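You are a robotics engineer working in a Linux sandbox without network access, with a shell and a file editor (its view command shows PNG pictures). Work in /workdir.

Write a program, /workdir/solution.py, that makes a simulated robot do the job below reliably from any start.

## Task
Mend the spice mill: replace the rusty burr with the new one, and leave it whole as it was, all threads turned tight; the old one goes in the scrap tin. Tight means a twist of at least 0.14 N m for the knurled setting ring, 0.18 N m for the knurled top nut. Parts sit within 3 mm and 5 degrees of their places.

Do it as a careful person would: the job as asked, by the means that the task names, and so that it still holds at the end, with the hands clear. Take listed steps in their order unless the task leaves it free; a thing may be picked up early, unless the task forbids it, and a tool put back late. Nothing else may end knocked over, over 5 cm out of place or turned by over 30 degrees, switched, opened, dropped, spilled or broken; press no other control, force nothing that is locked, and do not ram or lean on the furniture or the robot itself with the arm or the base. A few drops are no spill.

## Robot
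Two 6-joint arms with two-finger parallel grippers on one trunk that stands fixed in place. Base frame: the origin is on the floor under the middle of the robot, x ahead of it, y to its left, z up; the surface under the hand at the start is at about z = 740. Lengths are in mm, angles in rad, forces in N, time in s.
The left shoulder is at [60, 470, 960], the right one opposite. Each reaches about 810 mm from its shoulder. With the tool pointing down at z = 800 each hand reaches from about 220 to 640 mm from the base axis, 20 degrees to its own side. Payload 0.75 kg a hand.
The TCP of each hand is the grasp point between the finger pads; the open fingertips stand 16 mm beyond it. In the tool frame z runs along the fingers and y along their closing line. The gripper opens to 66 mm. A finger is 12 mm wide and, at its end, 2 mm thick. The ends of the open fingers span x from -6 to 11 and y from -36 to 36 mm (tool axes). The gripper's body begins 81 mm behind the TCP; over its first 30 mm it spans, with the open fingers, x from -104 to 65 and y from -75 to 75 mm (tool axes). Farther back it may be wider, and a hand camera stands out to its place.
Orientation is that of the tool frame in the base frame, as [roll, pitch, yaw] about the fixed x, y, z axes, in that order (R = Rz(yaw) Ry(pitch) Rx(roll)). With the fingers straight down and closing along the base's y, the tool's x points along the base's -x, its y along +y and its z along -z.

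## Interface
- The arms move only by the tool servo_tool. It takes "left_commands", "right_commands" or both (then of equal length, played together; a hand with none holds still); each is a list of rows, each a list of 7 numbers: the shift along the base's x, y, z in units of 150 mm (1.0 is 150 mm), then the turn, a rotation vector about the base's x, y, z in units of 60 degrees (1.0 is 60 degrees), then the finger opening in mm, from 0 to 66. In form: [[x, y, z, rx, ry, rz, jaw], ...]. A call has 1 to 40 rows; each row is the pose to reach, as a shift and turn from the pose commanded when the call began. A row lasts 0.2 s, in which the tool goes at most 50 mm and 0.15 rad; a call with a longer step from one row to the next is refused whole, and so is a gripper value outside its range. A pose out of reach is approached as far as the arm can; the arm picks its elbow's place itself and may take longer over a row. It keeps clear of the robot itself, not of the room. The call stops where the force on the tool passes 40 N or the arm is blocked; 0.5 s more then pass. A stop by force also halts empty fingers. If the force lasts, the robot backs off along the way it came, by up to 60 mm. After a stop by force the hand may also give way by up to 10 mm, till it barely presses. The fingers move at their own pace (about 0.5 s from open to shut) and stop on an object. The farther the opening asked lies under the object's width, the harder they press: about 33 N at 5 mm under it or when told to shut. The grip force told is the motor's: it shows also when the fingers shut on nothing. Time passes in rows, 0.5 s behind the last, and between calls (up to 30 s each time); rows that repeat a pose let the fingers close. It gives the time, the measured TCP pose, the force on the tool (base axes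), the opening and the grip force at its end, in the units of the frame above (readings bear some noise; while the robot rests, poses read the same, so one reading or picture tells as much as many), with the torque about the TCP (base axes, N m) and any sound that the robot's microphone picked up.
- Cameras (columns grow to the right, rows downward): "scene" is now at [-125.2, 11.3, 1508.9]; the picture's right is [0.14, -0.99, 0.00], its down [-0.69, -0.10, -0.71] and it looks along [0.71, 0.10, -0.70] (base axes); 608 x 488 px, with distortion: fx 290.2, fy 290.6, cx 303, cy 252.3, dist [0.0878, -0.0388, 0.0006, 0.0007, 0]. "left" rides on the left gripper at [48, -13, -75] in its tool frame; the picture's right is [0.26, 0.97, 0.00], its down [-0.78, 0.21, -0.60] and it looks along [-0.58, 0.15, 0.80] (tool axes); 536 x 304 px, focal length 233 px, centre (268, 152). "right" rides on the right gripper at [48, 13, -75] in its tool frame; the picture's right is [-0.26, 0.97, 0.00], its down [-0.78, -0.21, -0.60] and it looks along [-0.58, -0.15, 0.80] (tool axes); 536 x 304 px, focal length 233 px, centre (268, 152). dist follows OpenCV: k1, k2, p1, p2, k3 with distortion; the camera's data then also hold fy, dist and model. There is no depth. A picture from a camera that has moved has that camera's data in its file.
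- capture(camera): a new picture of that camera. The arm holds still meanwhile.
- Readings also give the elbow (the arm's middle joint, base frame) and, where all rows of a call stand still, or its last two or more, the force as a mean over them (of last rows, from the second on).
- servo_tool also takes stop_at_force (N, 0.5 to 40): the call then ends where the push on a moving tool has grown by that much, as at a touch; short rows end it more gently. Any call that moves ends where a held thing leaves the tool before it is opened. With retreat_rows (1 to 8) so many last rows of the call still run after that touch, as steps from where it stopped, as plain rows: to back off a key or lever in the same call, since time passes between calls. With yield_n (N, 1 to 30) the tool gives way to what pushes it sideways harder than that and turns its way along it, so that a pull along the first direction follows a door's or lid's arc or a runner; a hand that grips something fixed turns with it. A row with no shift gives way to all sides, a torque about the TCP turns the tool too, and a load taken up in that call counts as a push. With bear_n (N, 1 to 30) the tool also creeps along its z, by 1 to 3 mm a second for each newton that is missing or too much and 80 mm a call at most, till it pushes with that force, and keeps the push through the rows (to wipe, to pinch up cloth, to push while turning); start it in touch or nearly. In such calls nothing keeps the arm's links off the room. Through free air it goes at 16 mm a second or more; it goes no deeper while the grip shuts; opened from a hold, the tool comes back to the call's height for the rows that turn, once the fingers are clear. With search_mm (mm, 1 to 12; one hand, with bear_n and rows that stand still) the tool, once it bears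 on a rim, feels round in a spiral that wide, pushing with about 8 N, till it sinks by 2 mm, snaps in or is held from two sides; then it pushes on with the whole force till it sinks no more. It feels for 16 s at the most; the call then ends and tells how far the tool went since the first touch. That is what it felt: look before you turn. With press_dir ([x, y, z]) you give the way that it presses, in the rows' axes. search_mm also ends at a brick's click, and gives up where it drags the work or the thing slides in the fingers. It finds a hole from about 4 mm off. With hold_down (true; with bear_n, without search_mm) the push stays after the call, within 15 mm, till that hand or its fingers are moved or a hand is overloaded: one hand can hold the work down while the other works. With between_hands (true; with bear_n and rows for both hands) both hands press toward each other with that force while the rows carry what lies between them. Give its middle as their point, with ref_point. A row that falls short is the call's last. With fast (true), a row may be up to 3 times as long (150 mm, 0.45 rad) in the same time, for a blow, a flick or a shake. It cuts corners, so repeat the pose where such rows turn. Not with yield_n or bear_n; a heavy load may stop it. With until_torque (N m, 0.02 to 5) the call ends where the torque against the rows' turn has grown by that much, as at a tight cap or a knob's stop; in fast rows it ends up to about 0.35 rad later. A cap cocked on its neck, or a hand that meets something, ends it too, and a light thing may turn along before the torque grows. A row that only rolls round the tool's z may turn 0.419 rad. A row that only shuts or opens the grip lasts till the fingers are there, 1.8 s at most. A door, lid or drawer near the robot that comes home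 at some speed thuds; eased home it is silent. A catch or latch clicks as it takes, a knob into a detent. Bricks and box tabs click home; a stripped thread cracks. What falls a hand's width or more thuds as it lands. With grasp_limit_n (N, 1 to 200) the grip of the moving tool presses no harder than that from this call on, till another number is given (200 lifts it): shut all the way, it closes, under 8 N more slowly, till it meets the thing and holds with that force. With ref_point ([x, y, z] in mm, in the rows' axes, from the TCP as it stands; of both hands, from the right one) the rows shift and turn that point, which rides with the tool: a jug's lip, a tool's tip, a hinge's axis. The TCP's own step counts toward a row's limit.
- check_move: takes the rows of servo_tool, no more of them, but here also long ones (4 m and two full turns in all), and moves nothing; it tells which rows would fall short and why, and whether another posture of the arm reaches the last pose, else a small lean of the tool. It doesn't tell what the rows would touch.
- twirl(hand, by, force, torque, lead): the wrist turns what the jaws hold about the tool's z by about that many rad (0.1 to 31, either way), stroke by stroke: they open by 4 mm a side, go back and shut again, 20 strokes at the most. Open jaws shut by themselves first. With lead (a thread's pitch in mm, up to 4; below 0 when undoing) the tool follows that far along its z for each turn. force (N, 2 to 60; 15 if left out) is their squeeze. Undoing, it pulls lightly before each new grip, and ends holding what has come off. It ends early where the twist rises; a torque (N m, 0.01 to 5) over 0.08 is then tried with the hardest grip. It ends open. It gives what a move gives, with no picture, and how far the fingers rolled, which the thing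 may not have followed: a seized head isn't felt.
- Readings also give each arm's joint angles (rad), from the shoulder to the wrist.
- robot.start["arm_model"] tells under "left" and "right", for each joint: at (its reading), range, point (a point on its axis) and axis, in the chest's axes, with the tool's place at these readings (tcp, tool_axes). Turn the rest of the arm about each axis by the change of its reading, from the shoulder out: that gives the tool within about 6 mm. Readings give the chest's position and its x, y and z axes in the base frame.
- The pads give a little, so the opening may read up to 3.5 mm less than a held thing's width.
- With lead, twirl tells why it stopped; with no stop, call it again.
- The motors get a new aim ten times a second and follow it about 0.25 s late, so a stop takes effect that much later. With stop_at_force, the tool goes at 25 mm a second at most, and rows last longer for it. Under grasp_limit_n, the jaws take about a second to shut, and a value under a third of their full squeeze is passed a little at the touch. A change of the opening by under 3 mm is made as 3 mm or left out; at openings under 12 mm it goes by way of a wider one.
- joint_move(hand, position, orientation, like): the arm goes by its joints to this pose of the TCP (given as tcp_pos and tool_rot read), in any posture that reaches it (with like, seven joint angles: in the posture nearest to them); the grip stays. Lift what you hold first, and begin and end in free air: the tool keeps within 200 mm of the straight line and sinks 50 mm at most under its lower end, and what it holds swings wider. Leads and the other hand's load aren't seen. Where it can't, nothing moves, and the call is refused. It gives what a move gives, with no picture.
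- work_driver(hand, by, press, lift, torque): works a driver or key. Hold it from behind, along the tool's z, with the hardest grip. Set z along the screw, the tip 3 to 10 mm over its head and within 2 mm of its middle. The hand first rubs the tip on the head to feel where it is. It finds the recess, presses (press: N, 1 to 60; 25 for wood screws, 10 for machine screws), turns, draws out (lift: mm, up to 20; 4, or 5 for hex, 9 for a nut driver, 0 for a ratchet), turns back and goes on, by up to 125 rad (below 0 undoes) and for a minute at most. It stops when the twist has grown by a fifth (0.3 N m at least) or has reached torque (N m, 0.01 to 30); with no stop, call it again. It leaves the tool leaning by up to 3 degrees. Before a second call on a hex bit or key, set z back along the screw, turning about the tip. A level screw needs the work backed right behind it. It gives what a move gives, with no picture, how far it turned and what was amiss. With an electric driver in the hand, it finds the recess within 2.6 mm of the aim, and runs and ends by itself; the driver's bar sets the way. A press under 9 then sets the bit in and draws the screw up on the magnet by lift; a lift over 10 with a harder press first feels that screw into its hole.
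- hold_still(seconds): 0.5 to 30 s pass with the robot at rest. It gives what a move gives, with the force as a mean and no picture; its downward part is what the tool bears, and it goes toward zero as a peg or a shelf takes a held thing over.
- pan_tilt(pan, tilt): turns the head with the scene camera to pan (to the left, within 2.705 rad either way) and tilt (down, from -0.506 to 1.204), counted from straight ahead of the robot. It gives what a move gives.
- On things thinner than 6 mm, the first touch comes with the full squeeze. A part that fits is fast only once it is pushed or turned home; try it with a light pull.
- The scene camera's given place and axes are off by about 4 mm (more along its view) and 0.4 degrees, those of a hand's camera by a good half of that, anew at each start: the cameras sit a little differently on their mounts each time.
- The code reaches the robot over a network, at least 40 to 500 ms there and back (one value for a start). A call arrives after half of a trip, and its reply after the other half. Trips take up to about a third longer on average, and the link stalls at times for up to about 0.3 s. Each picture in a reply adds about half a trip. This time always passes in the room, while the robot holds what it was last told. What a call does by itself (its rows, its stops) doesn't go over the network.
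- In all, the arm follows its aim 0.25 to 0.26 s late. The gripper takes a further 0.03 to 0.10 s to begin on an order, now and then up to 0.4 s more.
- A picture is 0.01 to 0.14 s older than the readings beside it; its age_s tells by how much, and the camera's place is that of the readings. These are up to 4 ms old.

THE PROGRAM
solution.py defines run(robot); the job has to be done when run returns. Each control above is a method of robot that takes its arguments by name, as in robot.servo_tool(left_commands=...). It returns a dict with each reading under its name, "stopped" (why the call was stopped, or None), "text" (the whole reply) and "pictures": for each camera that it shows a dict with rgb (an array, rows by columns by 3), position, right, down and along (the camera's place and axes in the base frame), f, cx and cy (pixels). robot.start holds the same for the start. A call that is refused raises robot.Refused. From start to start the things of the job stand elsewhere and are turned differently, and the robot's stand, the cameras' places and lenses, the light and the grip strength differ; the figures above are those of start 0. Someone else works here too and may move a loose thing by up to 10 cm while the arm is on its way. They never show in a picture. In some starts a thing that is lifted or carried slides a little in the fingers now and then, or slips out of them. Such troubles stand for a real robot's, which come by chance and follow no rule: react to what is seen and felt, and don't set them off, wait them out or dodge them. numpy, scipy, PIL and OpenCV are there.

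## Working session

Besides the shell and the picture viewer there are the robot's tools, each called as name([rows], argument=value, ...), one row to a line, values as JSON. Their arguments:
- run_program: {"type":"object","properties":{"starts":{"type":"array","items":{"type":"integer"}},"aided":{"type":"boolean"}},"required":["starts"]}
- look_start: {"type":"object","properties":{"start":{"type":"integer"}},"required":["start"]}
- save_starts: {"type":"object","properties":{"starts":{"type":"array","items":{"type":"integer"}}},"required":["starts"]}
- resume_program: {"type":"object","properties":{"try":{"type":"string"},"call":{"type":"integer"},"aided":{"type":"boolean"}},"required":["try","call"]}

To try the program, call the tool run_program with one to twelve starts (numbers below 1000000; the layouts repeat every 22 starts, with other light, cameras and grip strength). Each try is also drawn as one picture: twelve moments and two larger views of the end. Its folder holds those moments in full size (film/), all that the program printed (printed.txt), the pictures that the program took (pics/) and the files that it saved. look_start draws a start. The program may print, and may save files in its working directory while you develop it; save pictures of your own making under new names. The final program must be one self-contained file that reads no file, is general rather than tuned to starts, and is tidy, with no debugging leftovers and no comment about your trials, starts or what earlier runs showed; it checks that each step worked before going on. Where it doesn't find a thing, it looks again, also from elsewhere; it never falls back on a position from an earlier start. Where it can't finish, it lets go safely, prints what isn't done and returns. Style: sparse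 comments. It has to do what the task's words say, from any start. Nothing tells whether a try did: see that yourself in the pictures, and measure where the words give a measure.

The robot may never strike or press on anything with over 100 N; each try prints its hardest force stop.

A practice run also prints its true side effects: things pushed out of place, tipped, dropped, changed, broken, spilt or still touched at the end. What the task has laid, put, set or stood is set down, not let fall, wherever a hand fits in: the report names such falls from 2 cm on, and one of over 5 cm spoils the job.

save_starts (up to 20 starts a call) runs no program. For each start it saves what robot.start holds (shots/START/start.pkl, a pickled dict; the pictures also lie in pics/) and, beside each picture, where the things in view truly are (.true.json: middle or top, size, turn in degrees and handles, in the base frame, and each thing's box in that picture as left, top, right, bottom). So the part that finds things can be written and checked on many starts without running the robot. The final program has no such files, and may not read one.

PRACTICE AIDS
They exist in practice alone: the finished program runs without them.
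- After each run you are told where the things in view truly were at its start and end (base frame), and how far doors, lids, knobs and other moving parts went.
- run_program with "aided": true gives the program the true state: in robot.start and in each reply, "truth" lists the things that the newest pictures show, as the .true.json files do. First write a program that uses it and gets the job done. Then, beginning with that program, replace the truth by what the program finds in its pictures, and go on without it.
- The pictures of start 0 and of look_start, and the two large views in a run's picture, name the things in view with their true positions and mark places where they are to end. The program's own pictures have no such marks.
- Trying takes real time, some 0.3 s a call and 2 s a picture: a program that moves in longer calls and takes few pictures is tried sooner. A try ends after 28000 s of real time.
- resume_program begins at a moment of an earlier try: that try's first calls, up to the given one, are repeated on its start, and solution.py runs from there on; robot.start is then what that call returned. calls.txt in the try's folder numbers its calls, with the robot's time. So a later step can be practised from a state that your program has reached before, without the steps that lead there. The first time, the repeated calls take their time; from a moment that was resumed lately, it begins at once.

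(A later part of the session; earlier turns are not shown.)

```bash
cd /workdir/src; cat build.py devtail.py lab2.py lg.sh vf.py vp.py; ls ../runs/043_start52 ../runs/043_start52/pics | head -120
```

```text
import re,sys
ORDER=['geometry','vision','things','arm','bench','job']
def source():
    out=[]
    for name in ORDER:
        t=open(f'/workdir/src/{name}.py').read()
        if name!='geometry':
            t=re.sub(r'^from \w+ import \*\n','',t,count=1)
        out.append(t.strip('\n'))
    text=out[0]
    for t in out[1:]: text+='\n\n\n'+t
    return text+'\n'
if __name__=='__main__':
    text=source()
    if len(sys.argv)>1:
        text+='\n\n'+open('/workdir/src/devtail.py').read()
        for a in sys.argv[2:]: text+='\n'+a+'\n'
    open('/workdir/solution.py','w').write(text)
    compile(text,'solution.py','exec'); print(len(text.split('\n')),'lines')
# ---------------- dev tail ----------------
import pickle, time, io, traceback, os, sys
np.set_printoptions(precision=2, suppress=True, linewidth=200)
RESUME = None
LOUD = ('PRINT', 'FOUND', 'ERROR')
_print = print
STOP = None
THINGS = {t.name: t for t in list(globals().values()) if isinstance(t, Thing)}
def nm(t): return t.name + '*' * t.family.index(t)
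TRUE = {'mill': 'spice mill body', 'tray': 'spare part tray', 'scrap tin': 'scrap tin', 'rusty burr': 'rusty burr', 'new burr': 'new burr',
        'hopper': 'mill hopper', 'setting ring': 'knurled setting ring', 'crank': 'mill crank', 'top nut': 'knurled top nut'}
class D:
    n = 0; truth = {}; fits = []; log = None; job = None; t0 = time.time(); depth = 0
def say(*a):
    line = ' '.join(map(str, ('#%d %.0fs' % (D.n, D.job.link.last['time'] if D.job else 0), *a)))
    print(line, file=D.out, flush=True); print('  *', line, file=D.log)
    if any(k in line for k in LOUD): _print(line[:200])
def tr(thing):
    t = D.truth.get(TRUE.get(thing.name))
    if not t: return ''
    n, t = t
    c = t.get('centre') or t.get('top')
    return 'TRUE#%d %s foot %s yaw %s tilt %s' % (n, c[:2], t.get('foot_top_z', [0])[0], t['yaw'], t.get('tilt'))
def fmt(T): return '[%.1f %.1f %.1f] yaw %.1f tilt %.1f' % (*T[:3, 3], np.degrees(yaw_of(T)), np.degrees(tilt_of(T)))
CLASSES = {c.__name__: c for c in list(globals().values()) if isinstance(c, type) and c.__module__ == Thing.__module__}
class P(pickle.Pickler):
    def persistent_id(s, o):
        if isinstance(o, Thing): return ('thing', o.name, o.family.index(o))
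        if isinstance(o, type) and o.__name__ in CLASSES and CLASSES[o.__name__] is o: return ('class', o.__name__)
        if o is getattr(D, 'robot', D): return ('robot', '')
class U(pickle.Unpickler):
    def persistent_load(s, k): return {'thing': k[0] == 'thing' and THINGS[k[1]].family[k[2]], 'class': CLASSES.get(k[1]), 'robot': getattr(D, 'robot', None)}[k[0]]
def snap(tag):
    last = D.job.link.last
    D.job.link.last = {k: v for k, v in last.items() if k != 'pictures'}
    for a in D.job.link.arms: getattr(a, 'reply', {}).pop('pictures', None)
    done, D.job.done = D.job.done, [i for i, s in enumerate(D.job.steps()) if s in D.job.done]
    with open('snap_%04d_%s.pkl' % (D.n, tag), 'wb') as f: P(f).dump((D.n, D.job))
    D.job.done = done
    D.job.link.last = last
def wrap_method(cls, name, after=None, before=None):
    if not hasattr(cls, name): return
    inner = getattr(cls, name)
    def outer(self, *a, **k):
        if before: before(self, *a, **k)
        r = inner(self, *a, **k)
        if after: after(self, r, *a, **k)
        return r
    setattr(cls, name, outer)
def after_call(self, r, name, **kw):
    D.n += 1
    for t in r.get('truth', []) if name == 'capture' else []: D.truth[t['name']] = (D.n, t)
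    L = self.last
    rows = kw.get('left_commands') or kw.get('right_commands') or []
    side = 'right' if 'right_commands' in kw or kw.get('hand') == 'right' or kw.get('camera') == 'right' else 'left'
    arm = [a for a in self.arms if a.side == side]
    opts = {k: v for k, v in kw.items() if 'commands' not in k and k not in ('position', 'orientation', 'like')}
    extra = [l for l in r['text'].split('\n') if l and name != 'capture' and not any(l.startswith(k) for k in ('time', 'left_', 'right_', 'chest', 'head pan', 'left joints allow', 'right joints allow'))]
    if arm:
        a = arm[0]
        print(D.n, '%.1f' % L['time'], name[:5], side[0], len(rows), opts or '', 'p', a.tool[:3, 3].round(1), 'j6 %.2f' % a.q[5], 'F', a.reading('ft_force'), 'Tz', a.reading('torque')[2], 'o', a.reading('opening'), *extra, file=D.log, flush=True)
    for l in extra:
        if any(k in l.lower() for k in ('sound', 'left the tool', 'thud', 'crack', 'blocked', 'force on', 'reach')): say('>', l[:200])
wrap_method(Link, 'call', after_call)
def after_look(self, pic): pic.n = D.n
wrap_method(Arm, 'look', after_look)
_refine = refine
def after_scene(self, r, thing): say('scene', thing.name, fmt(self.places[thing]), tr(thing))
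wrap_method(Bench, 'scene_search', after_scene)
wrap_method(Bench, 'search', lambda self, r, thing: say('FOUND search', nm(self.as_it_lies(thing)), fmt(self.places[self.as_it_lies(thing)]), tr(thing)))
def yaws():
    y = lambda k: D.truth.get(TRUE[k], (0, {'yaw': np.nan}))[1]['yaw']
    return 'rel ' + ' '.join('%s %.0f' % (k[-5:], (y(k) - y('mill') + 180) % 360 - 180) for k in ('hopper', 'setting ring', 'crank', 'top nut') if THINGS[k] in D.job.mounted)
wrap_method(Bench, 'locate', lambda self, r, arm, thing, *a, **k: say('located', thing.name, fmt(self.places[thing]), tr(thing), yaws() if thing is MILL else ''))
_best = best_fit
def best_fit(pic, model, T, spread, radius, swing, others=(), *a, **k):
    t0 = time.process_time(); fit = _best(pic, model, T, spread, radius, swing, others, *a, **k)
    D.fits.append((D.n, pic.camera, None if not fit else (fit.pose, fit.likeness), [(s.bands, s.boxes, at) for s, at in model], [(s.bands, s.boxes, at) for s, at in others]))
    print('    fit', 'r %.0f swing %.2f cpu %.1f' % (radius, swing, time.process_time() - t0), fit and ('like %.2f score %.2f' % (fit.likeness, fit.score), fmt(pic.camera @ fit.pose)), file=D.log, flush=True)
    D.fit = fit
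    return fit
def after_sight(self, r, survey, thing, pic):
    if survey.arm.held and r: say('held sight', thing.name, 'like %.2f' % D.fit.likeness, fmt(survey.place))
    if not r: say('NOT sighted', thing.name, D.fit and 'like %.2f' % D.fit.likeness)
    print('    sight', r, 'misfit %.1f' % survey.misfit, file=D.log)
wrap_method(Bench, 'sight', after_sight)
def before_grip(self, arm, pic, *a, **k):
    D.grip = arm.grip.copy(); tones, pic.tones = pic.tones, None
    self.pic = pic; snap('grip'); del self.pic; pic.tones = tones
wrap_method(Bench, 'check_grip', lambda self, r, arm, *a, **k: say('grip', arm.held and arm.held.name, 'shift', arm.grip[:3, 3] - D.grip[:3, 3], 'turn', np.degrees(gap(D.grip, arm.grip)[3:]), 'now', fmt(arm.tool @ arm.grip), arm.held and tr(arm.held)), before_grip)
wrap_method(Bench, 'measure', lambda self, r, part, *a, **k: say('measure', part.name, 'like %.2f height %.1f' % tuple(r), tr(part)))
wrap_method(Job, 'set_down', None, lambda self, arm, place: say('spot', arm.held.name, fmt(place)))
wrap_method(Bench, 'inspect', lambda self, r: say('inspected', fmt(self.places[MILL]), ' '.join('%s %.1f' % (p.name, np.degrees(yaw_of(T))) for p, T in self.mounted.items() if p.period), 'match %.2f' % D.match, tr(MILL), yaws()))
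class CV:
    def __getattr__(s, k): return getattr(_cv2, k)
    def minMaxLoc(s, m): r = _cv2.minMaxLoc(m); D.match = r[1]; return r
_cv2, cv2 = cv2, CV()
wrap_method(Bench, 'recognise', lambda self, r, thing, place: say('recognise', '%.2f' % r[0], nm(r[2]), 'hint', place[:2, 3].round(), fmt(r[1]), tr(thing)))
wrap_method(Job, 'carry', None, lambda self, arm, thing, *r: say('FOUND shift', arm.side, nm(thing), 'take', r[0][:3, 3].round(), r[0][:3, 2], 'side %.2f' % r[0][2, 1], 'put', r[1][:3, 3].round(), r[1][:3, 2], 'tilt %.0f' % np.degrees(tilt_of(r[1] @ inv(r[0]) @ self.places[thing] @ thing.at))))
wrap_method(Job, 'shut_on', lambda self, r, arm, part, place, goal: print('    shut miss', gap(arm.tool, arm.forward(goal))[:3], file=D.log))
wrap_method(Job, 'slide_down', lambda self, r, part: say('slid down', part.name, 'height error %.1f' % (self.height(self.left) - part.seat - part.thread), 'F', self.left.reading('ft_force')))
wrap_method(Job, 'feel', lambda self, r: say('feel', r, 'height %.1f' % self.height(self.left)), lambda self: say('blocked at %.1f' % self.height(self.left)))
wrap_method(Job, 'screw_down', lambda self, r, part: say('screwed', part.name, 'left %.1f' % (self.mounted[part][2, 3] - part.seat)))
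wrap_method(Job, 'find', lambda self, r, arm, part: part in self.mounted and say('FOUND', part.name, 'on mill', tr(part)), None)
def print(*a, **k):
    if k or not D.job: return _print(*a, **k)
    say('PRINT', *a)
    if sys.exc_info()[0]: traceback.print_exc(file=D.log)
    if len(D.job.link.last) and 'Trying' in a[0]: snap('fail%02d' % D.step)
wrap_method(Job, 'tighten', lambda self, r, part, *a: say('tighten', part.name, r, a))
wrap_method(Job, 'comes_loose', lambda self, r, *a: say('loose', r))
def before_learn(self, tip, z): D.e = self.errors.copy(); say('touch', self.side, 'error %.1f' % (apply(self.tool, tip)[2] - z), 'F', self.reading('ft_force'), 'lag %.1f' % (self.tool[2, 3] - self.forward(self.aim - SAG * self.load(self.q))[2, 3]))
wrap_method(Arm, 'learn_height', lambda self, r, tip, z: say('   mount', self.errors[12:15], 'was', D.e[12:15]), before_learn)
D.moves = []
def before_send(self, aims, *a, **k): D.before = (self.q.copy(), self.aim.copy(), SAG)
def after_send(self, r, aims, jaw=None, **k):
    D.moves.append(dict(n=D.n, side=self.side, q0=D.before[0], aim0=D.before[1], sag=D.before[2], aims=np.array(aims), q=self.q.copy(), load=self.load(self.q), by=sys._getframe(2).f_code.co_name,
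                        free=sys._getframe(2).f_locals.get('free'), qr=self.reading('joint angles')[JOINTS] * self.signs, read=self.read, t=self.link.last['time'], text=self.link.last['text'], held=self.held and self.held.name, opts=k, F=self.reading('ft_force'), jaw=jaw))
wrap_method(Arm, 'send', after_send, before_send)
_attempt = Job.attempt
def attempt(self, step, name, after_failure):
    D.step = i = list(self.steps()).index(step)
    if STOP is not None and i >= STOP: raise SystemExit
    if D.refail: after_failure, D.refail = True, False
    if not after_failure: snap('step%02d' % i)
    say('== step', i, name, 'wall %.0f' % (time.time() - D.t0))
    return _attempt(self, step, name, after_failure)
Job.attempt = attempt
def run(robot):
    D.robot, D.log, D.out, D.refail = robot, open('log.txt', 'w'), open('out.txt', 'w'), False
    try:
        if RESUME:
            D.n, D.job = U(open(RESUME, 'rb')).load(); D.step = int(RESUME[-6:-4]); D.refail = 'fail' in RESUME
            D.job.done = {s for i, s in enumerate(D.job.steps()) if i in D.job.done}
        else:
            D.job = Job(robot)
        D.job.work()
    except SystemExit:
        pass
    except Exception:
        traceback.print_exc(file=D.out); say('ERROR', traceback.format_exc().strip().split('\n')[-1])
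    say('end, wall %.0f' % (time.time() - D.t0))
    pickle.dump(D.fits, open('fits.pkl', 'wb')); pickle.dump(D.moves, open('moves.pkl', 'wb'))
def lab(job, parts, rounds):
    rng = np.random.default_rng(int(job.places[MILL][0, 3] * 10))
    arm = job.left
    def take(part):
        for k in range(3):
            try:
                job.recover(); job.pick(arm, part, part.lean); arm.look()
                t = D.truth[TRUE[part.name]][1]
                say('LAB', 'OK' if t['tilt'] < 20 and t['centre'][2] > 850 else 'BAD', part.name, 'tries', k + 1, t['tilt'])
                return True
            except Exception as e:
                say('PRINT lab', part.name, repr(e)); traceback.print_exc(file=D.log)
        say('LAB FAILED', part.name, tr(part)); job.lost.clear()
        with suppress(Exception): job.free_hand(arm)
        job.lost.clear()
    def cycle(part):
        if not arm.held and not take(part): return False
        spots = job.free_spots(replace(part, middle=0), [arm], room_wanted=90)
        spot = spots[rng.integers(min(4, len(spots)))]
        p = spot[:3, 3] + (0, 0, rng.uniform(100, 160))
        arm.travel(arm.stance(p, rng.uniform(0.6, 0.9), rng.uniform(-2.5, 2.5)))
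        arm.relax(jaw=OPEN)
        with suppress(Trouble): arm.relax(jaw=0)
        job.link.call('capture', camera='scene'); t = D.truth[TRUE[part.name]][1]
        say('LAB dropped', part.name, t['centre'], t['tilt'])
        return take(part)
    for round_ in range(rounds):
        for part in list(parts):
            try:
                if cycle(part): job.lay_aside(arm)
                else: parts.remove(part)
            except Exception as e:
                say('PRINT lab2', part.name, repr(e)); traceback.print_exc(file=D.log)
                with suppress(Exception): job.recover()
_att = Job.attempt
def att(self, step, name, after_failure):
    i = list(self.steps()).index(step)
    if i == 8 and not after_failure: lab(self, [OLD_BURR], 1)
    if i == 10: lab(self, [NUT, CRANK, NEW_BURR], 2); lab(self, [HOPPER], 1); raise SystemExit
    return _att(self, step, name, after_failure)
Job.attempt = att
#!/bin/bash
# lg.sh run from to
awk -v a=$2 -v b=$3 '/^[0-9]+ /{n=$1} n>=a && n<=b' /workdir/runs/$1*/log.txt | grep -v -E '^    (fit|sight)|captu' | sed -E "s/servo //; s/  */ /g; s/\[ /[/g; s/; the commanded pose is now the measured one//; s/stopped in row ([0-9]+) \((left|right) hand\)/STOP\1/; s/the (left|right) tool went since the first touch/went/; s/\{'bear_n[^}]*\}/SEARCH/; s/\{'until_torque[^}]*\}/UT/; s/joint . 0 \{'hand': '[a-z]*'\}/anchor/; s/ tilt 0.0//; s/stops so far[^N]*N//; s/it sank and bears again, or is held from two sides/sank/" | grep -v -E "^ (File|~|step\[|self\.|return|arm\.|raise|r = |if )|Traceback|\^\^|run_path" | cut -c1-${4:-190}
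import sys,os
from devkit import *
def load_pic(run,n):
    calls=[int(l.split()[0]) for l in open(run+'/calls.txt') if 'capture' in l]
    files=sorted(glob.glob(run+'/pics/*.png'),key=lambda f:int(os.path.basename(f).split('_')[0]))
    f=files[calls.index(n)-len(calls)]
    d=json.load(open(f[:-4]+'.json')); d['rgb']=cv2.imread(f)[...,::-1].copy()
    return Picture(d)
def shp(b,x):
    s=Shape(); s.bands,s.boxes=b,x; return s
if __name__=='__main__':
    run=glob.glob('/workdir/runs/%s*'%sys.argv[1])[0]; lo,hi=int(sys.argv[2]),int(sys.argv[3]); half=int(sys.argv[4]) if len(sys.argv)>4 else 100
    ims=[]
    for n,cam,fit,model,others in pickle.load(open(run+'/fits.pkl','rb')):
        if not lo<=n<=hi: continue
        pic=load_pic(run,n); model=[(shp(b,x),at) for b,x,at in model]; others=[(shp(b,x),at) for b,x,at in others]
        if fit:
            uv=outline(pic,model,fit[0],others)[1]
            ims.append(label(crop(pic,[uv],uv.mean(0) if len(uv) else pic.centre,half,max(1,int(round(200/half))),flip=False),'%d %.2f'%(n,fit[1])))
        else: ims.append(label(crop(pic,[],pic.centre,half,max(1,int(round(200/half))),flip=False),'%d none'%n))
    grid(ims,min(4,len(ims)))
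from vf import *
run=glob.glob('/workdir/runs/%s*'%sys.argv[1])[0]
ims=[]
for n in map(int,sys.argv[2:]):
    p=load_pic(run,n)
    ims.append(label(np.ascontiguousarray(show(p.rgb,S=2)[::-1,::-1][:, 200:880] if p.size[0]==536 else show(p.rgb,S=2)[300:908,270:950]),str(n)))
grid(ims,min(3,len(ims)))
../runs/043_start52:
calls.txt
film
film.png
fits.pkl
log.txt
moves.pkl
out.txt
pics
printed.txt
snap_0335_step08.pkl
snap_0433_fail08.pkl
snap_0463_fail08.pkl
snap_0530_grip.pkl
solution.py

../runs/043_start52/pics:
375_scene.json
375_scene.png
378_left.json
378_left.png
381_left.json
381_left.png
385_scene.json
385_scene.png
388_right.json
388_right.png
390_right.json
390_right.png
394_scene.json
394_scene.png
398_left.json
398_left.png
418_scene.json
418_scene.png
421_left.json
421_left.png
424_left.json
424_left.png
428_scene.json
428_scene.png
432_left.json
432_left.png
454_scene.json
454_scene.png
457_left.json
457_left.png
460_left.json
460_left.png
465_right.json
465_right.png
467_right.json
467_right.png
469_right.json
469_right.png
489_scene.json
489_scene.png
492_right.json
492_right.png
494_right.json
494_right.png
498_right.json
498_right.png
500_right.json
500_right.png
502_right.json
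502_right.png
519_scene.json
519_scene.png
522_right.json
522_right.png
524_right.json
524_right.png
528_right.json
528_right.png
530_right.json
530_right.png
532_right.json
532_right.png
536_scene.json
536_scene.png
539_left.json
539_left.png
558_scene.json
558_scene.png
561_left.json
561_left.png
564_left.json
564_left.png
568_right.json
568_right.png
570_right.json
570_right.png
580_right.json
580_right.png
586_right.json
586_right.png
588_right.json
588_right.png
```

```bash
cd /workdir/src; ./lg.sh 043_start52 324 520 200 | head -230
```

```text
325 598.1 l 2 p [382.2 103.2 983.9] j6 0.01 F [0.4 -1.5 -0.2] Tz 0.03 o 19.1
326 599.1 r 1 p [338.1 -401.4 1051.4] j6 -0.01 F [0.7 0.3 1.5] Tz -0.03 o 66.0
327 602.5 l 13 p [339.7 539.5 1050.4] j6 0.01 F [-0.7 -0.7 -0.9] Tz 0.02 o 19.1
328 603.8 pan_t l 0 {'pan': 0.05, 'tilt': 0.85} p [339.5 539.9 1050.4] j6 0.01 F [-1.6 -0.9 -1.5] Tz 0.02 o 19.1
330 609.3 l 20 p [347.6 170.3 959.1] j6 -1.16 F [-1.5 1.3 -0.8] Tz 0.03 o 65.7
331 611.3 l 6 p [346. 170.7 858.3] j6 -1.17 F [0.4 0.5 -0.1] Tz 0.0 o 65.7
333 613.8 l 7 p [344.6 170.8 855.7] j6 1.17 F [-0.3 0.4 0.1] Tz -0.01 o 65.7
334 615.2 l 3 p [304.9 133.7 858.1] j6 1.19 F [-0.2 0.7 -0.5] Tz 0.0 o 65.7
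 * #335 615s recognise 0.70 rusty burr* hint [341. 136.] [344.3 130.9 740.0] yaw -115.9 TRUE#335 [342.0, 126.0] foot 721.0 yaw -163.0 tilt 111
 * #335 615s FOUND search rusty burr* [344.3 130.9 740.0] yaw -115.9 TRUE#335 [342.0, 126.0] foot 721.0 yaw -163.0 tilt 111
 * #335 615s == step 8 put the rusty burr in the scrap tin wall 697
336 620.1 l 5 p [304.7 133.4 962. ] j6 1.20 F [0.2 -0.2 -1. ] Tz -0.01 o 65.7
337 624.9 l 20 p [338.6 539.3 1051.7] j6 0.01 F [-2.4 -0.9 -0.9] Tz 0.02 o 65.7
338 626.1 pan_t l 0 {'pan': 0.05, 'tilt': 0.85} p [338.4 539.9 1051.7] j6 0.01 F [-1.1 -1.5 -0.9] Tz 0.03 o 65.7
 * #339 626s scene scrap tin [608.2 -134.1 740.0] yaw -104.5 TRUE#339 [606.0, -135.0] foot 0 yaw -103.0 tilt None
340 631.8 r 8 p [481.7 -210.6 957.6] j6 -0.03 F [-2.4 -0.9 0.4] Tz -0.04 o 66.0
341 633.2 r 3 p [482.3 -210.4 916.8] j6 -0.03 F [0.2 0.3 1.3] Tz -0.05 o 66.0
343 635.9 r 4 p [557.6 -163.4 844.9] j6 0.01 F [-3.1 -1.8 -0.2] Tz 0.01 o 66.0
 * #344 636s located scrap tin [609.2 -132.4 740.0] yaw -103.4 TRUE#344 [606.0, -135.0] foot 740.0 yaw -103.0 tilt 0 
345 638.4 r 6 p [558. -162.1 960.6] j6 0.01 F [0.2 0.1 -0.5] Tz 0.0 o 66.0
346 641.2 r 10 p [339.1 -397.7 1051.2] j6 -0.01 F [1.7 1.3 0.2] Tz -0.03 o 66.0
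347 642.6 pan_t l 0 {'pan': 0.05, 'tilt': 0.85} p [339.5 540.7 1052.5] j6 0.01 F [0.5 -0.7 -0.2] Tz 0.0 o 65.7
 * #348 643s FOUND shift left rusty burr* take [341. 123. 763.] [-0. -0.01 -1. ] side 0.00 put [401. 75. 763.] [0. 0. -1.] tilt 112
349 645.1 l 6 p [340.1 540.7 1052.8] j6 2.01 F [-0.7 0.7 -0.5] Tz -0.07 o 65.7
350 649.0 l 13 p [342. 121.3 961.4] j6 2.02 F [-1.9 2.1 -0.7] Tz 0.08 o 42.8
351 651.2 l 7 p [340.5 122.3 819.4] j6 2.01 F [0.7 -0.2 1. ] Tz 0.01 o 42.8
 * #352 651s NOT sighted rusty burr like 0.26
353 654.2 l 8 p [340.6 123.4 772.3] j6 2.01 F [-0.2 0.5 0.8] Tz -0.03 o 42.8
354 655.5 l 3 p [340.1 123.7 763.8] j6 2.01 F [0.1 -0.4 0.1] Tz 0.0 o 42.8
355 656.9 l 2 p [339.7 123.6 763.8] j6 2.01 F [-0.9 0.3 0.2] Tz 0.04 o 18.9
356 658.7 l 5 p [340.6 123.1 817.6] j6 2.01 F [-0.5 -0.1 -2.7] Tz 0.04 o 18.9
357 660.9 l 7 p [340.3 122.8 1007.4] j6 2.03 F [0.3 0.1 -3. ] Tz -0.02 o 18.9
358 663.8 l 11 p [401.3 76.4 1006. ] j6 0.88 F [-2.8 2.9 -2.2] Tz 0.02 o 18.9
359 666.8 l 11 p [400.7 76.1 776.7] j6 0.87 F [0.8 -0.3 -0.7] Tz -0.03 o 18.9
360 668.0 l 2 p [400.1 76. 776.8] j6 0.88 F [2.3 -2.7 -1.8] Tz 0.02 o 18.9
361 669.1 l 2 p [401. 74.9 774.6] j6 0.88 F [0.2 -0.7 0. ] Tz 0.01 o 18.9
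362 670.3 l 2 p [400.4 75.8 769.3] j6 0.88 F [0.2 1.6 -0.9] Tz 0.04 o 18.9
363 671.5 l 2 p [400.3 76. 766.1] j6 0.88 F [-1.8 0.8 -0.2] Tz 0.05 o 18.9
364 672.6 l 2 p [401. 74.8 763.8] j6 0.88 F [0. 0.9 1.5] Tz -0.05 o 18.9
365 673.8 l 2 p [401. 74.6 763.6] j6 0.88 F [-3.3 4. 6. ] Tz 0.01 o 18.9
366 675.1 l 2 p [401. 74.3 763.7] j6 0.88 F [-0.1 0.2 0.2] Tz -0.01 o 37.9
367 676.9 l 5 p [401.3 73.6 819.9] j6 0.88 F [-0.4 -0.5 -2.3] Tz 0.04 o 37.9
368 678.9 l 6 p [400.5 74. 962.5] j6 0.89 F [-0.3 0. -1.6] Tz -0.01 o 37.9
369 683.0 l 17 p [338. 540.3 1050.8] j6 0.01 F [-1.9 -0.4 -0.9] Tz 0.03 o 37.9
370 684.3 pan_t l 0 {'pan': 0.05, 'tilt': 0.85} p [338.4 540.3 1050.8] j6 0.01 F [-2.1 0.2 0. ] Tz 0.02 o 37.9
372 689.5 l 19 p [416.9 111.1 960. ] j6 -1.13 F [-2.9 3.2 -0.6] Tz 0.05 o 65.8
373 691.5 l 6 p [418.4 110.2 855.6] j6 -1.14 F [0.4 0.8 0.3] Tz 0.02 o 65.8
375 694.0 l 7 p [417.7 111.1 853.3] j6 1.16 F [-0.4 0.9 0. ] Tz -0.04 o 65.8
376 695.4 l 3 p [379.4 75.6 860.1] j6 1.17 F [0.7 -0.3 -1.1] Tz -0.03 o 65.8
 * #377 695s recognise 0.58 rusty burr* hint [416. 78.] [410.2 75.8 740.0] yaw -176.9 TRUE#377 [406.0, 72.0] foot 721.0 yaw 130.0 tilt 111
 * #377 695s FOUND search rusty burr* [410.2 75.8 740.0] yaw -176.9 TRUE#377 [406.0, 72.0] foot 721.0 yaw 130.0 tilt 111
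378 700.3 l 5 p [378.8 75.7 960.2] j6 1.18 F [0. 0. 0.] Tz -0.02 o 65.8
379 704.9 l 19 p [339.1 539.2 1050.5] j6 0.02 F [-1.9 -1.2 -1.9] Tz 0.0 o 65.8
380 706.3 pan_t l 0 {'pan': 0.05, 'tilt': 0.85} p [339.3 539.3 1050.8] j6 0.02 F [-2.1 -0.9 -1.7] Tz 0.01 o 65.8
 * #381 706s FOUND shift left rusty burr* take [388. 75. 759.] [0.56 0.03 -0.83] side 0.00 put [296. 121. 785.] [-0.55 -0.55 -0.62] tilt 26
382 708.6 l 5 p [340.5 540.6 1051.9] j6 -1.66 F [-0.5 0.1 -0.7] Tz 0.03 o 65.8
383 713.2 l 16 p [354.4 69.8 958.2] j6 -1.67 F [-1. 2.9 -0.7] Tz 0.01 o 42.9
384 715.5 l 8 p [356.5 72.3 805.3] j6 -1.34 F [1. -0.8 1.2] Tz 0.01 o 42.9
 * #385 716s NOT sighted rusty burr like 0.35
386 718.6 l 7 p [385.4 73.3 768.1] j6 -1.31 F [-0.5 1.9 1.2] Tz 0.0 o 42.9
387 719.9 l 3 p [389. 73.7 760.8] j6 -1.31 F [-1.3 1.9 0.5] Tz 0.05 o 42.9
388 721.8 l 2 p [389.3 74.6 761.1] j6 -1.30 F [0.8 0.9 0.5] Tz -0.02 o 18.9
389 723.6 l 5 p [357. 72. 803.3] j6 -1.34 F [1.1 -3.7 -2.6] Tz -0.05 o 18.9
390 726.0 l 8 p [356.8 71.9 1005.6] j6 -1.76 F [-0.6 -0.3 -3.2] Tz 0.01 o 18.9
391 730.0 l 16 p [295.4 121. 1007.8] j6 -1.92 F [2.7 -1.6 -1.6] Tz 0.0 o 18.9
392 732.7 l 10 p [296.9 120.3 801.9] j6 -2.38 F [-0.6 -0.1 0.4] Tz -0.08 o 18.9
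393 733.9 l 2 p [295.5 121.4 799.4] j6 -2.38 F [-0.3 -0.2 -1.2] Tz 0.01 o 18.9
394 735.1 l 2 p [297.2 120.7 796.4] j6 -2.38 F [-1.9 -0.2 -0.4] Tz 0.02 o 18.9
395 736.2 l 2 p [296. 121.6 790.7] j6 -2.40 F [-0.3 -0.8 0.1] Tz -0.01 o 18.9
396 737.4 l 2 p [297.5 120.8 788.2] j6 -2.40 F [-2.3 1.6 -0.8] Tz 0.0 o 18.9
397 738.5 l 2 p [297.7 120.4 785.2] j6 -2.41 F [1.2 0. 2.5] Tz -0.01 o 18.9
398 739.7 l 2 p [297.9 120.3 784.9] j6 -2.41 F [-0.6 2.2 5.3] Tz -0.04 o 18.9
399 741.1 l 3 p [298.7 120.2 784.6] j6 -2.42 F [-1.1 4.1 12.7] Tz -0.07 o 18.9
400 742.5 l 2 p [300.1 119.6 785.3] j6 -2.42 F [-1.1 0.6 -0.3] Tz 0.02 o 37.9
401 744.2 l 5 p [331.8 150.3 820.4] j6 -2.38 F [-0.2 -0.5 -1.4] Tz 0.05 o 37.9
402 746.2 l 6 p [330.4 152.5 961.7] j6 -2.10 F [-0.6 0.4 -2.1] Tz 0.02 o 37.9
403 748.2 l 6 p [332.2 151.6 964. ] j6 0.01 F [-0.1 0.1 -1.3] Tz -0.04 o 37.9
404 751.1 l 11 p [339.9 543.3 1052.9] j6 0.00 F [-0.1 -0.4 -0.6] Tz 0.03 o 37.9
405 752.4 pan_t l 0 {'pan': 0.05, 'tilt': 0.85} p [340.2 543.4 1053.4] j6 0.00 F [0. 0.1 -1.5] Tz 0.02 o 37.9
407 758.0 l 21 p [289.9 149.1 959.8] j6 -1.16 F [-0.9 2. -0.5] Tz 0.0 o 65.8
408 760.0 l 6 p [289. 149.5 859.5] j6 -1.17 F [0. -0.9 0.6] Tz -0.02 o 65.8
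410 762.5 l 7 p [288.5 150.1 857. ] j6 1.17 F [1.1 -0.5 0.1] Tz -0.01 o 65.8
411 763.9 l 3 p [246.7 121. 859.3] j6 1.18 F [-1.5 0.9 0.3] Tz 0.02 o 65.8
 * #412 764s recognise 0.78 rusty burr hint [279. 118.] [293.5 118.2 740.0] yaw 0.0 TRUE#412 [290.0, 117.0] foot 740.0 yaw 67.0 tilt 0
 * #412 764s FOUND search rusty burr [293.5 118.2 740.0] yaw 0.0 TRUE#412 [290.0, 117.0] foot 740.0 yaw 67.0 tilt 0
413 769.1 l 5 p [245.8 121.6 960.3] j6 1.19 F [-0.6 0. -1.5] Tz -0.01 o 65.8
414 774.1 l 21 p [338. 540.4 1051.2] j6 0.01 F [-0.7 -0.8 -1.9] Tz 0.0 o 65.8
415 775.9 r 5 p [337.3 -400.7 1052.2] j6 -1.54 F [0.3 -0.6 0.3] Tz 0.02 o 66.0
416 780.0 r 17 p [200.1 107.2 969.2] j6 -1.55 F [-1.1 -5.8 -0.1] Tz 0.0 o 66.0
418 782.6 r 6 p [284.7 116.2 816.5] j6 -1.42 F [-0.3 1.9 0.4] Tz -0.03 o 66.0
 * #419 783s NOT sighted rusty burr like 0.30
420 785.4 r 8 p [279. 101. 812.7] j6 -0.72 F [1.8 4.3 -0.9] Tz -0.02 o 66.0
 * #421 785s located rusty burr [293.2 119.8 740.0] yaw -0.0 TRUE#421 [290.0, 117.0] foot 740.0 yaw 67.0 tilt 0 
422 789.1 r 9 p [294.6 115.8 815.4] j6 -1.40 F [1. -0.3 0.4] Tz -0.01 o 37.9
423 790.4 r 3 p [294.7 114.7 783.8] j6 -1.40 F [-0.3 0.6 0.7] Tz -0.01 o 37.9
424 791.6 r 2 p [294.1 116. 778. ] j6 -1.40 F [-2. -2.8 -0.1] Tz -0.02 o 37.9
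425 793.0 r 2 p [295.7 116.7 781.1] j6 -1.40 F [-0.6 -2.4 5.5] Tz 0.07 o 22.2
426 794.3 r 2 p [297.7 116. 782.7] j6 -1.40 F [-0.3 -1. 0.3] Tz -0.03 o 38.2
427 795.7 r 3 p [295.5 114.9 781.9] j6 -1.40 F [-0.1 -1.1 0.3] Tz 0.03 o 38.2
428 797.1 r 3 p [294.8 114.7 781.8] j6 -1.40 F [-0.1 -2.1 0.7] Tz 0.03 o 38.2
429 798.5 r 2 p [294.9 114.4 782.2] j6 -1.41 F [-0.8 -1. 4.2] Tz 0.04 o 21.4
430 799.9 r 2 p [294.7 113.7 782.2] j6 -1.41 F [-0.3 0.3 -0.3] Tz 0.01 o 38.2
431 801.2 r 3 p [294.9 116. 785.7] j6 -1.41 F [1.3 0.7 -0.1] Tz -0.01 o 38.2
432 802.6 r 2 p [295.3 116.4 789.6] j6 -1.41 F [-0.7 -0.7 0.3] Tz 0.0 o 0.0
433 803.9 r 2 p [295.3 115.3 789.1] j6 -1.41 F [-0.9 -1.3 0.5] Tz 0.04 o 37.9
 * #433 804s PRINT Trying to put the rusty burr in the scrap tin: the fingers missed the rusty burr.
 * #433 804s == step 8 put the rusty burr in the scrap tin wall 903
434 804.9 l 1 p [338.9 540.5 1053.4] j6 0.01 F [0.7 -0.3 -0.3] Tz 0.05 o 65.8
435 806.5 r 2 p [294.7 114.9 789.1] j6 -1.41 F [0.2 0.5 -0.9] Tz -0.05 o 57.0
436 808.8 r 7 p [293.5 114.6 946.1] j6 -1.41 F [-1.5 -1.3 -1.5] Tz 0.01 o 57.0
437 810.0 r 2 p [293.1 113.7 956.3] j6 -1.41 F [-1.8 -4.3 -0.9] Tz 0.0 o 57.0
438 815.1 r 21 p [338.3 -400.7 1051.1] j6 0.01 F [-1. 0. -1.] Tz 0.01 o 57.0
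439 816.3 pan_t l 0 {'pan': 0.05, 'tilt': 0.85} p [338.4 540.6 1054.1] j6 0.01 F [0.2 0.4 0.4] Tz 0.04 o 65.8
 * #440 816s scene scrap tin [608.1 -134.4 740.0] yaw -104.7 TRUE#440 [606.0, -135.0] foot 0 yaw -103.0 tilt None
441 822.3 r 9 p [482.2 -210.9 956.6] j6 -0.00 F [-1.6 -1.3 0.4] Tz -0.03 o 66.0
442 823.7 r 3 p [482.8 -210.8 917.4] j6 -0.01 F [0.6 0.4 0.5] Tz 0.0 o 66.0
444 826.3 r 4 p [553.7 -168.3 841.9] j6 0.00 F [-2.9 -1.9 0.5] Tz -0.02 o 66.0
 * #445 826s located scrap tin [608.6 -133.6 740.0] yaw -103.5 TRUE#445 [606.0, -135.0] foot 740.0 yaw -103.0 tilt 0 
446 828.7 r 5 p [553.9 -167.8 952.8] j6 -0.00 F [0.3 0.1 -1. ] Tz 0.03 o 66.0
447 830.4 r 5 p [554.3 -167.9 957.3] j6 -1.54 F [0.8 1.4 -0.8] Tz 0.02 o 66.0
448 834.0 r 14 p [196.8 111.2 969.8] j6 -1.55 F [-1. -1.8 0.1] Tz -0.01 o 66.0
450 836.8 r 7 p [288.1 133.7 816.7] j6 -1.42 F [-0.2 -0.9 0.3] Tz -0.01 o 66.0
 * #451 837s NOT sighted rusty burr like 0.33
452 839.4 r 7 p [284.5 124.2 811.8] j6 -0.72 F [0.6 4.6 -0.4] Tz 0.03 o 66.0
 * #453 839s located rusty burr [300.8 143.0 740.0] yaw 0.0 TRUE#453 [301.0, 146.0] foot 740.0 yaw 79.0 tilt 0 
454 843.2 r 9 p [301.5 137.7 816.3] j6 -1.40 F [-0.9 -3.1 0. ] Tz 0.05 o 37.9
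455 844.6 r 3 p [302.2 136.1 783.4] j6 -1.41 F [0.6 0.1 0.4] Tz 0.03 o 37.9
456 845.7 r 2 p [302.5 138.7 778.1] j6 -1.41 F [-2.4 -4.6 1. ] Tz -0.04 o 37.9
457 847.1 r 2 p [302.3 139.3 781.9] j6 -1.41 F [-1.3 -2.2 3.4] Tz -0.02 o 22.8
458 848.4 r 2 p [302.6 138.3 781.9] j6 -1.41 F [-0.5 0.3 0.4] Tz 0.02 o 38.9
459 849.8 r 2 p [302.4 137.4 782.5] j6 -1.41 F [0.2 -2.4 2.9] Tz -0.03 o 22.6
460 851.2 r 2 p [302.2 137. 782.5] j6 -1.41 F [-0.4 1.2 -0.5] Tz 0.01 o 38.5
461 852.7 r 3 p [302.2 138.9 783.5] j6 -1.41 F [0.1 -0.8 -0.4] Tz -0.02 o 38.5
462 854.1 r 2 p [304.7 140.7 789.7] j6 -1.41 F [0.3 1.2 0.7] Tz 0.03 o 0.0
463 855.5 r 2 p [304.8 142.1 793.2] j6 -1.41 F [0.7 1.4 0.1] Tz 0.0 o 37.9
 * #463 856s PRINT Trying to put the rusty burr in the scrap tin: the fingers missed the rusty burr.
 * #463 856s == step 8 put the rusty burr in the scrap tin wall 955
464 856.4 l 1 p [337. 540.8 1055.2] j6 0.01 F [0.2 0.2 -0.5] Tz 0.02 o 65.8
465 857.8 r 2 p [305.2 141.4 794. ] j6 -1.41 F [-0.9 -4.4 0.9] Tz 0.03 o 57.0
466 860.4 r 8 p [304.6 141.7 955.8] j6 -1.40 F [-0.1 -0.7 -0.4] Tz -0.05 o 57.0
467 865.8 r 23 p [342. -401.6 1052.2] j6 -0.02 F [0. 1. -1.3] Tz -0.01 o 57.0
468 867.1 pan_t l 0 {'pan': 0.05, 'tilt': 0.85} p [336.9 540.9 1056. ] j6 0.01 F [0. 0.3 0.7] Tz -0.03 o 65.8
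 * #469 867s scene scrap tin [607.6 -134.4 740.0] yaw -104.9 TRUE#469 [606.0, -135.0] foot 0 yaw -103.0 tilt None
470 873.0 r 9 p [482. -210.6 951.9] j6 -0.02 F [-1.9 -1.2 -0.3] Tz 0.0 o 66.0
471 874.4 r 3 p [482.8 -210.4 915.7] j6 -0.02 F [-0.4 -1.3 1.3] Tz -0.01 o 66.0
473 877.0 r 4 p [553.1 -172. 844.8] j6 -0.01 F [-3.1 -2.2 -0.1] Tz -0.01 o 66.0
 * #474 877s located scrap tin [606.4 -136.5 740.0] yaw -103.1 TRUE#474 [606.0, -135.0] foot 740.0 yaw -103.0 tilt 0 
475 879.6 r 6 p [551.2 -172.8 956.7] j6 -0.00 F [-0.1 -0.6 -2. ] Tz 0.03 o 66.0
476 881.4 r 5 p [553.1 -173.2 963.6] j6 -1.55 F [-0.8 0.5 0. ] Tz 0.01 o 66.0
477 885.0 r 14 p [197.3 114.4 964.5] j6 -1.56 F [-0.8 -3.9 -0.4] Tz -0.04 o 66.0
479 887.6 r 6 p [303.7 146.8 814.5] j6 -1.43 F [-1.7 -5. 0.9] Tz -0.01 o 66.0
 * #480 888s NOT sighted rusty burr like 0.31
481 890.6 r 7 p [300.7 141.2 808.3] j6 -0.73 F [2.2 6.2 -1. ] Tz -0.02 o 66.0
 * #482 891s located rusty burr [316.5 161.8 740.0] yaw 0.0 TRUE#482 [322.0, 169.0] foot 740.0 yaw 131.0 tilt 0 
483 893.5 r 6 p [300. 142.7 957.6] j6 -0.72 F [-0.6 -2.7 -0.6] Tz 0.01 o 66.0
484 897.9 r 18 p [339. -398.6 1053.4] j6 -0.04 F [-0.7 1.1 -0.8] Tz -0.05 o 66.0
485 899.5 pan_t l 0 {'pan': 0.05, 'tilt': 0.85} p [336.8 540.9 1057.5] j6 0.01 F [0. 1.1 -0.3] Tz 0.01 o 65.8
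 * #486 900s FOUND shift left rusty burr take [320. 162. 779.] [0. 0. -1.] side 0.00 put [399. 95. 779.] [0. 0. -1.] tilt 0
487 904.9 l 18 p [319.2 161. 959.7] j6 0.88 F [-1.9 1.9 -1. ] Tz 0.02 o 42.9
488 907.0 l 7 p [320.3 160. 834.7] j6 0.88 F [-0.1 -1.2 1. ] Tz -0.01 o 42.9
490 909.9 l 8 p [328.5 168.7 788.8] j6 0.85 F [0. -0.7 0.5] Tz 0.05 o 42.9
491 911.3 l 3 p [328.4 169. 780.4] j6 0.85 F [-0.1 -0.6 1.2] Tz 0.02 o 42.9
492 913.2 l 2 p [327.9 168.6 780.4] j6 0.85 F [0.8 0.2 0.1] Tz 0.01 o 20.2
493 915.0 l 5 p [329.2 168.4 835.2] j6 0.85 F [0.4 0.2 -3.1] Tz -0.01 o 20.2
494 917.0 l 6 p [328. 170. 981.1] j6 0.86 F [-0.1 0.6 -1.5] Tz -0.01 o 20.2
495 918.7 l 5 p [398.8 96.4 979.1] j6 0.85 F [-2.8 2.5 -1.7] Tz 0.0 o 20.2
496 921.3 l 9 p [397.9 97.1 791.5] j6 0.85 F [-0.4 -0.3 -0.3] Tz 0.0 o 20.2
497 922.4 l 2 p [398.9 96. 791.8] j6 0.85 F [0.5 -0.4 -3.5] Tz -0.04 o 20.2
498 923.6 l 2 p [398.8 96.1 788.4] j6 0.85 F [0.2 -0.4 -0.1] Tz 0.04 o 20.2
499 924.8 l 2 p [397.5 95.6 785.4] j6 0.85 F [0.5 -0.6 -0.8] Tz 0.04 o 20.2
500 926.0 l 2 p [398.6 94.7 782.2] j6 0.85 F [-2.2 2.4 0.3] Tz 0.01 o 20.2
501 927.1 l 2 p [398.1 94.6 780.3] j6 0.85 F [0.6 -1.7 5.6] Tz 0.01 o 20.2
502 928.3 l 2 p [398.2 94.4 780. ] j6 0.85 F [-2.4 -0.1 8.3] Tz 0.02 o 20.2
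503 929.7 l 2 p [398.1 94.1 780. ] j6 0.85 F [0.6 -0.7 -1.3] Tz 0.04 o 39.1
504 931.4 l 5 p [397.7 94.7 838.6] j6 0.86 F [-0.1 0.9 -0.4] Tz 0.02 o 39.1
505 933.2 l 5 p [396. 96. 962.] j6 0.86 F [0.6 -0.1 -1.5] Tz 0.05 o 39.1
506 937.2 l 16 p [340.2 538.1 1051.9] j6 0.02 F [-1.6 -1.4 -1.2] Tz 0.08 o 39.1
507 938.4 pan_t l 0 {'pan': 0.05, 'tilt': 0.85} p [340.3 538.2 1052.1] j6 0.02 F [-1. -0.8 -0.9] Tz 0.04 o 39.1
509 943.6 l 19 p [389.3 133. 958.1] j6 -1.14 F [-2.3 0.9 -1. ] Tz 0.02 o 66.0
510 945.6 l 6 p [390.6 131.2 858.8] j6 -1.15 F [1. 0.1 0.4] Tz 0.0 o 66.0
512 948.1 l 7 p [389.4 133.7 854.6] j6 1.16 F [0.9 0. 0. ] Tz -0.05 o 66.0
513 949.5 l 3 p [349.1 98.3 858.7] j6 1.17 F [1.1 -0.3 -1.4] Tz 0.02 o 66.0
 * #514 950s recognise 0.68 rusty burr hint [385. 100.] [394.2 94.9 740.0] yaw 0.0 TRUE#514 [391.0, 93.0] foot 740.0 yaw 131.0 tilt 0
 * #514 950s FOUND search rusty burr [394.2 94.9 740.0] yaw 0.0 TRUE#514 [391.0, 93.0] foot 740.0 yaw 131.0 tilt 0
515 954.7 l 5 p [347.7 98.1 958.9] j6 1.18 F [-0.4 0.2 -1.9] Tz 0.04 o 66.0
516 959.3 l 19 p [340.4 538.5 1053.6] j6 0.01 F [-1.2 -1. -1.1] Tz 0.02 o 66.0
517 962.7 r 13 p [343.9 4.7 963.4] j6 -0.01 F [-2.3 -3.9 -0.5] Tz -0.02 o 66.0
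519 965.1 r 6 p [377.2 68.8 813.2] j6 -0.02 F [-3.2 -4.4 0.3] Tz 0.01 o 66.0
 * #520 965s located rusty burr [387.9 88.8 740.0] yaw -0.0 TRUE#520 [391.0, 93.0] foot 740.0 yaw 131.0 tilt 0 
```

```bash
cd /workdir/src; python vf.py 043_start52 417 482 100; grep -E "^    fit|sight" ../runs/043_start52/log.txt | sed -n 1,60p | cut -c1-150
```

```text
    fit r 400 swing 3.14 cpu 2.9 ('like 0.98 score 0.98', '[608.2 -134.1 740.0] yaw -104.5 tilt 0.0')
    fit r 37 swing 0.46 cpu 0.7 ('like 0.97 score 0.97', '[612.6 -128.4 732.8] yaw -102.3 tilt 0.8')
    sight True misfit 12.9
    fit r 6 swing 0.09 cpu 0.1 ('like 0.96 score 0.96', '[608.8 -133.8 741.5] yaw -103.9 tilt 0.6')
    sight True misfit 28.8
    fit r 18 swing 0.19 cpu 0.2 ('like 0.26 score 0.26', '[346.1 129.7 737.2] yaw -113.6 tilt 0.2')
  * #352 651s NOT sighted rusty burr like 0.26
    sight False misfit 0.0
    fit r 19 swing 0.19 cpu 0.3 ('like 0.35 score 0.35', '[410.2 76.0 734.3] yaw 173.8 tilt 0.6')
  * #385 716s NOT sighted rusty burr like 0.35
    sight False misfit 0.0
    fit r 31 swing 0.00 cpu 0.0 ('like 0.71 score 0.71', '[292.3 120.0 739.8] yaw -0.0 tilt 0.2')
    sight True misfit 0.1
    fit r 7 swing 0.00 cpu 0.1 ('like 0.30 score 0.30', '[292.8 119.5 741.7] yaw 0.0 tilt 0.1')
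  * #419 783s NOT sighted rusty burr like 0.30
    sight False misfit 0.1
    fit r 7 swing 0.00 cpu 0.1 ('like 0.50 score 0.50', '[293.7 120.1 740.2] yaw -0.2 tilt 0.2')
    sight True misfit 0.8
    fit r 400 swing 3.14 cpu 2.8 ('like 0.97 score 0.97', '[608.1 -134.4 740.0] yaw -104.7 tilt 0.0')
    fit r 35 swing 0.46 cpu 0.5 ('like 0.98 score 0.98', '[611.6 -131.7 736.8] yaw -103.5 tilt 0.4')
    sight True misfit 3.0
    fit r 6 swing 0.09 cpu 0.1 ('like 0.96 score 0.96', '[607.6 -134.4 742.4] yaw -104.0 tilt 0.5')
    sight True misfit 20.0
    fit r 29 swing 0.00 cpu 0.0 ('like 0.65 score 0.65', '[303.0 147.1 738.7] yaw -0.1 tilt 0.1')
    sight True misfit 10.6
    fit r 7 swing 0.00 cpu 0.1 ('like 0.33 score 0.33', '[300.5 142.2 741.8] yaw 0.1 tilt 0.3')
  * #451 837s NOT sighted rusty burr like 0.33
    sight False misfit 10.6
    fit r 7 swing 0.00 cpu 0.1 ('like 0.57 score 0.57', '[301.3 143.5 740.2] yaw -0.1 tilt 0.2')
    sight True misfit 12.5
    fit r 400 swing 3.14 cpu 2.7 ('like 0.97 score 0.97', '[607.6 -134.4 740.0] yaw -104.9 tilt 0.0')
    fit r 35 swing 0.46 cpu 0.7 ('like 0.97 score 0.97', '[608.0 -135.8 737.6] yaw -103.1 tilt 0.2')
    sight True misfit 1.7
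    fit r 6 swing 0.09 cpu 0.1 ('like 0.96 score 0.96', '[605.4 -136.8 742.0] yaw -103.4 tilt 0.4')
    sight True misfit 12.5
    fit r 29 swing 0.00 cpu 0.0 ('like 0.62 score 0.62', '[321.8 166.2 740.3] yaw -0.0 tilt 0.1')
    sight True misfit 12.3
    fit r 7 swing 0.00 cpu 0.1 ('like 0.31 score 0.31', '[316.7 160.7 740.5] yaw 0.1 tilt 0.6')
  * #480 888s NOT sighted rusty burr like 0.31
    sight False misfit 12.3
    fit r 7 swing 0.00 cpu 0.1 ('like 0.51 score 0.51', '[316.0 161.2 741.2] yaw 0.2 tilt 0.2')
    sight True misfit 13.5
    fit r 18 swing 0.00 cpu 0.1 ('like 0.78 score 0.78', '[325.0 170.8 737.4] yaw 0.2 tilt 0.1')
    sight True misfit 8.3
    fit r 29 swing 0.00 cpu 0.0 ('like 0.65 score 0.65', '[385.9 86.5 738.6] yaw -0.0 tilt 0.2')
    sight True misfit 2.1
    fit r 6 swing 0.00 cpu 0.1 ('like 0.45 score 0.45', '[388.1 89.0 740.0] yaw -0.0 tilt 0.1')
    sight True misfit 3.4
    fit r 15 swing 0.00 cpu 0.1 ('like 0.85 score 0.85', '[608.1 -138.2 746.3] yaw -28.8 tilt 0.2')
    sight True misfit 2.1
    fit r 17 swing 0.16 cpu 0.6 ('like 0.97 score 0.97', '[604.0 -138.7 738.2] yaw -103.1 tilt 0.4')
    sight True misfit 2.5
```

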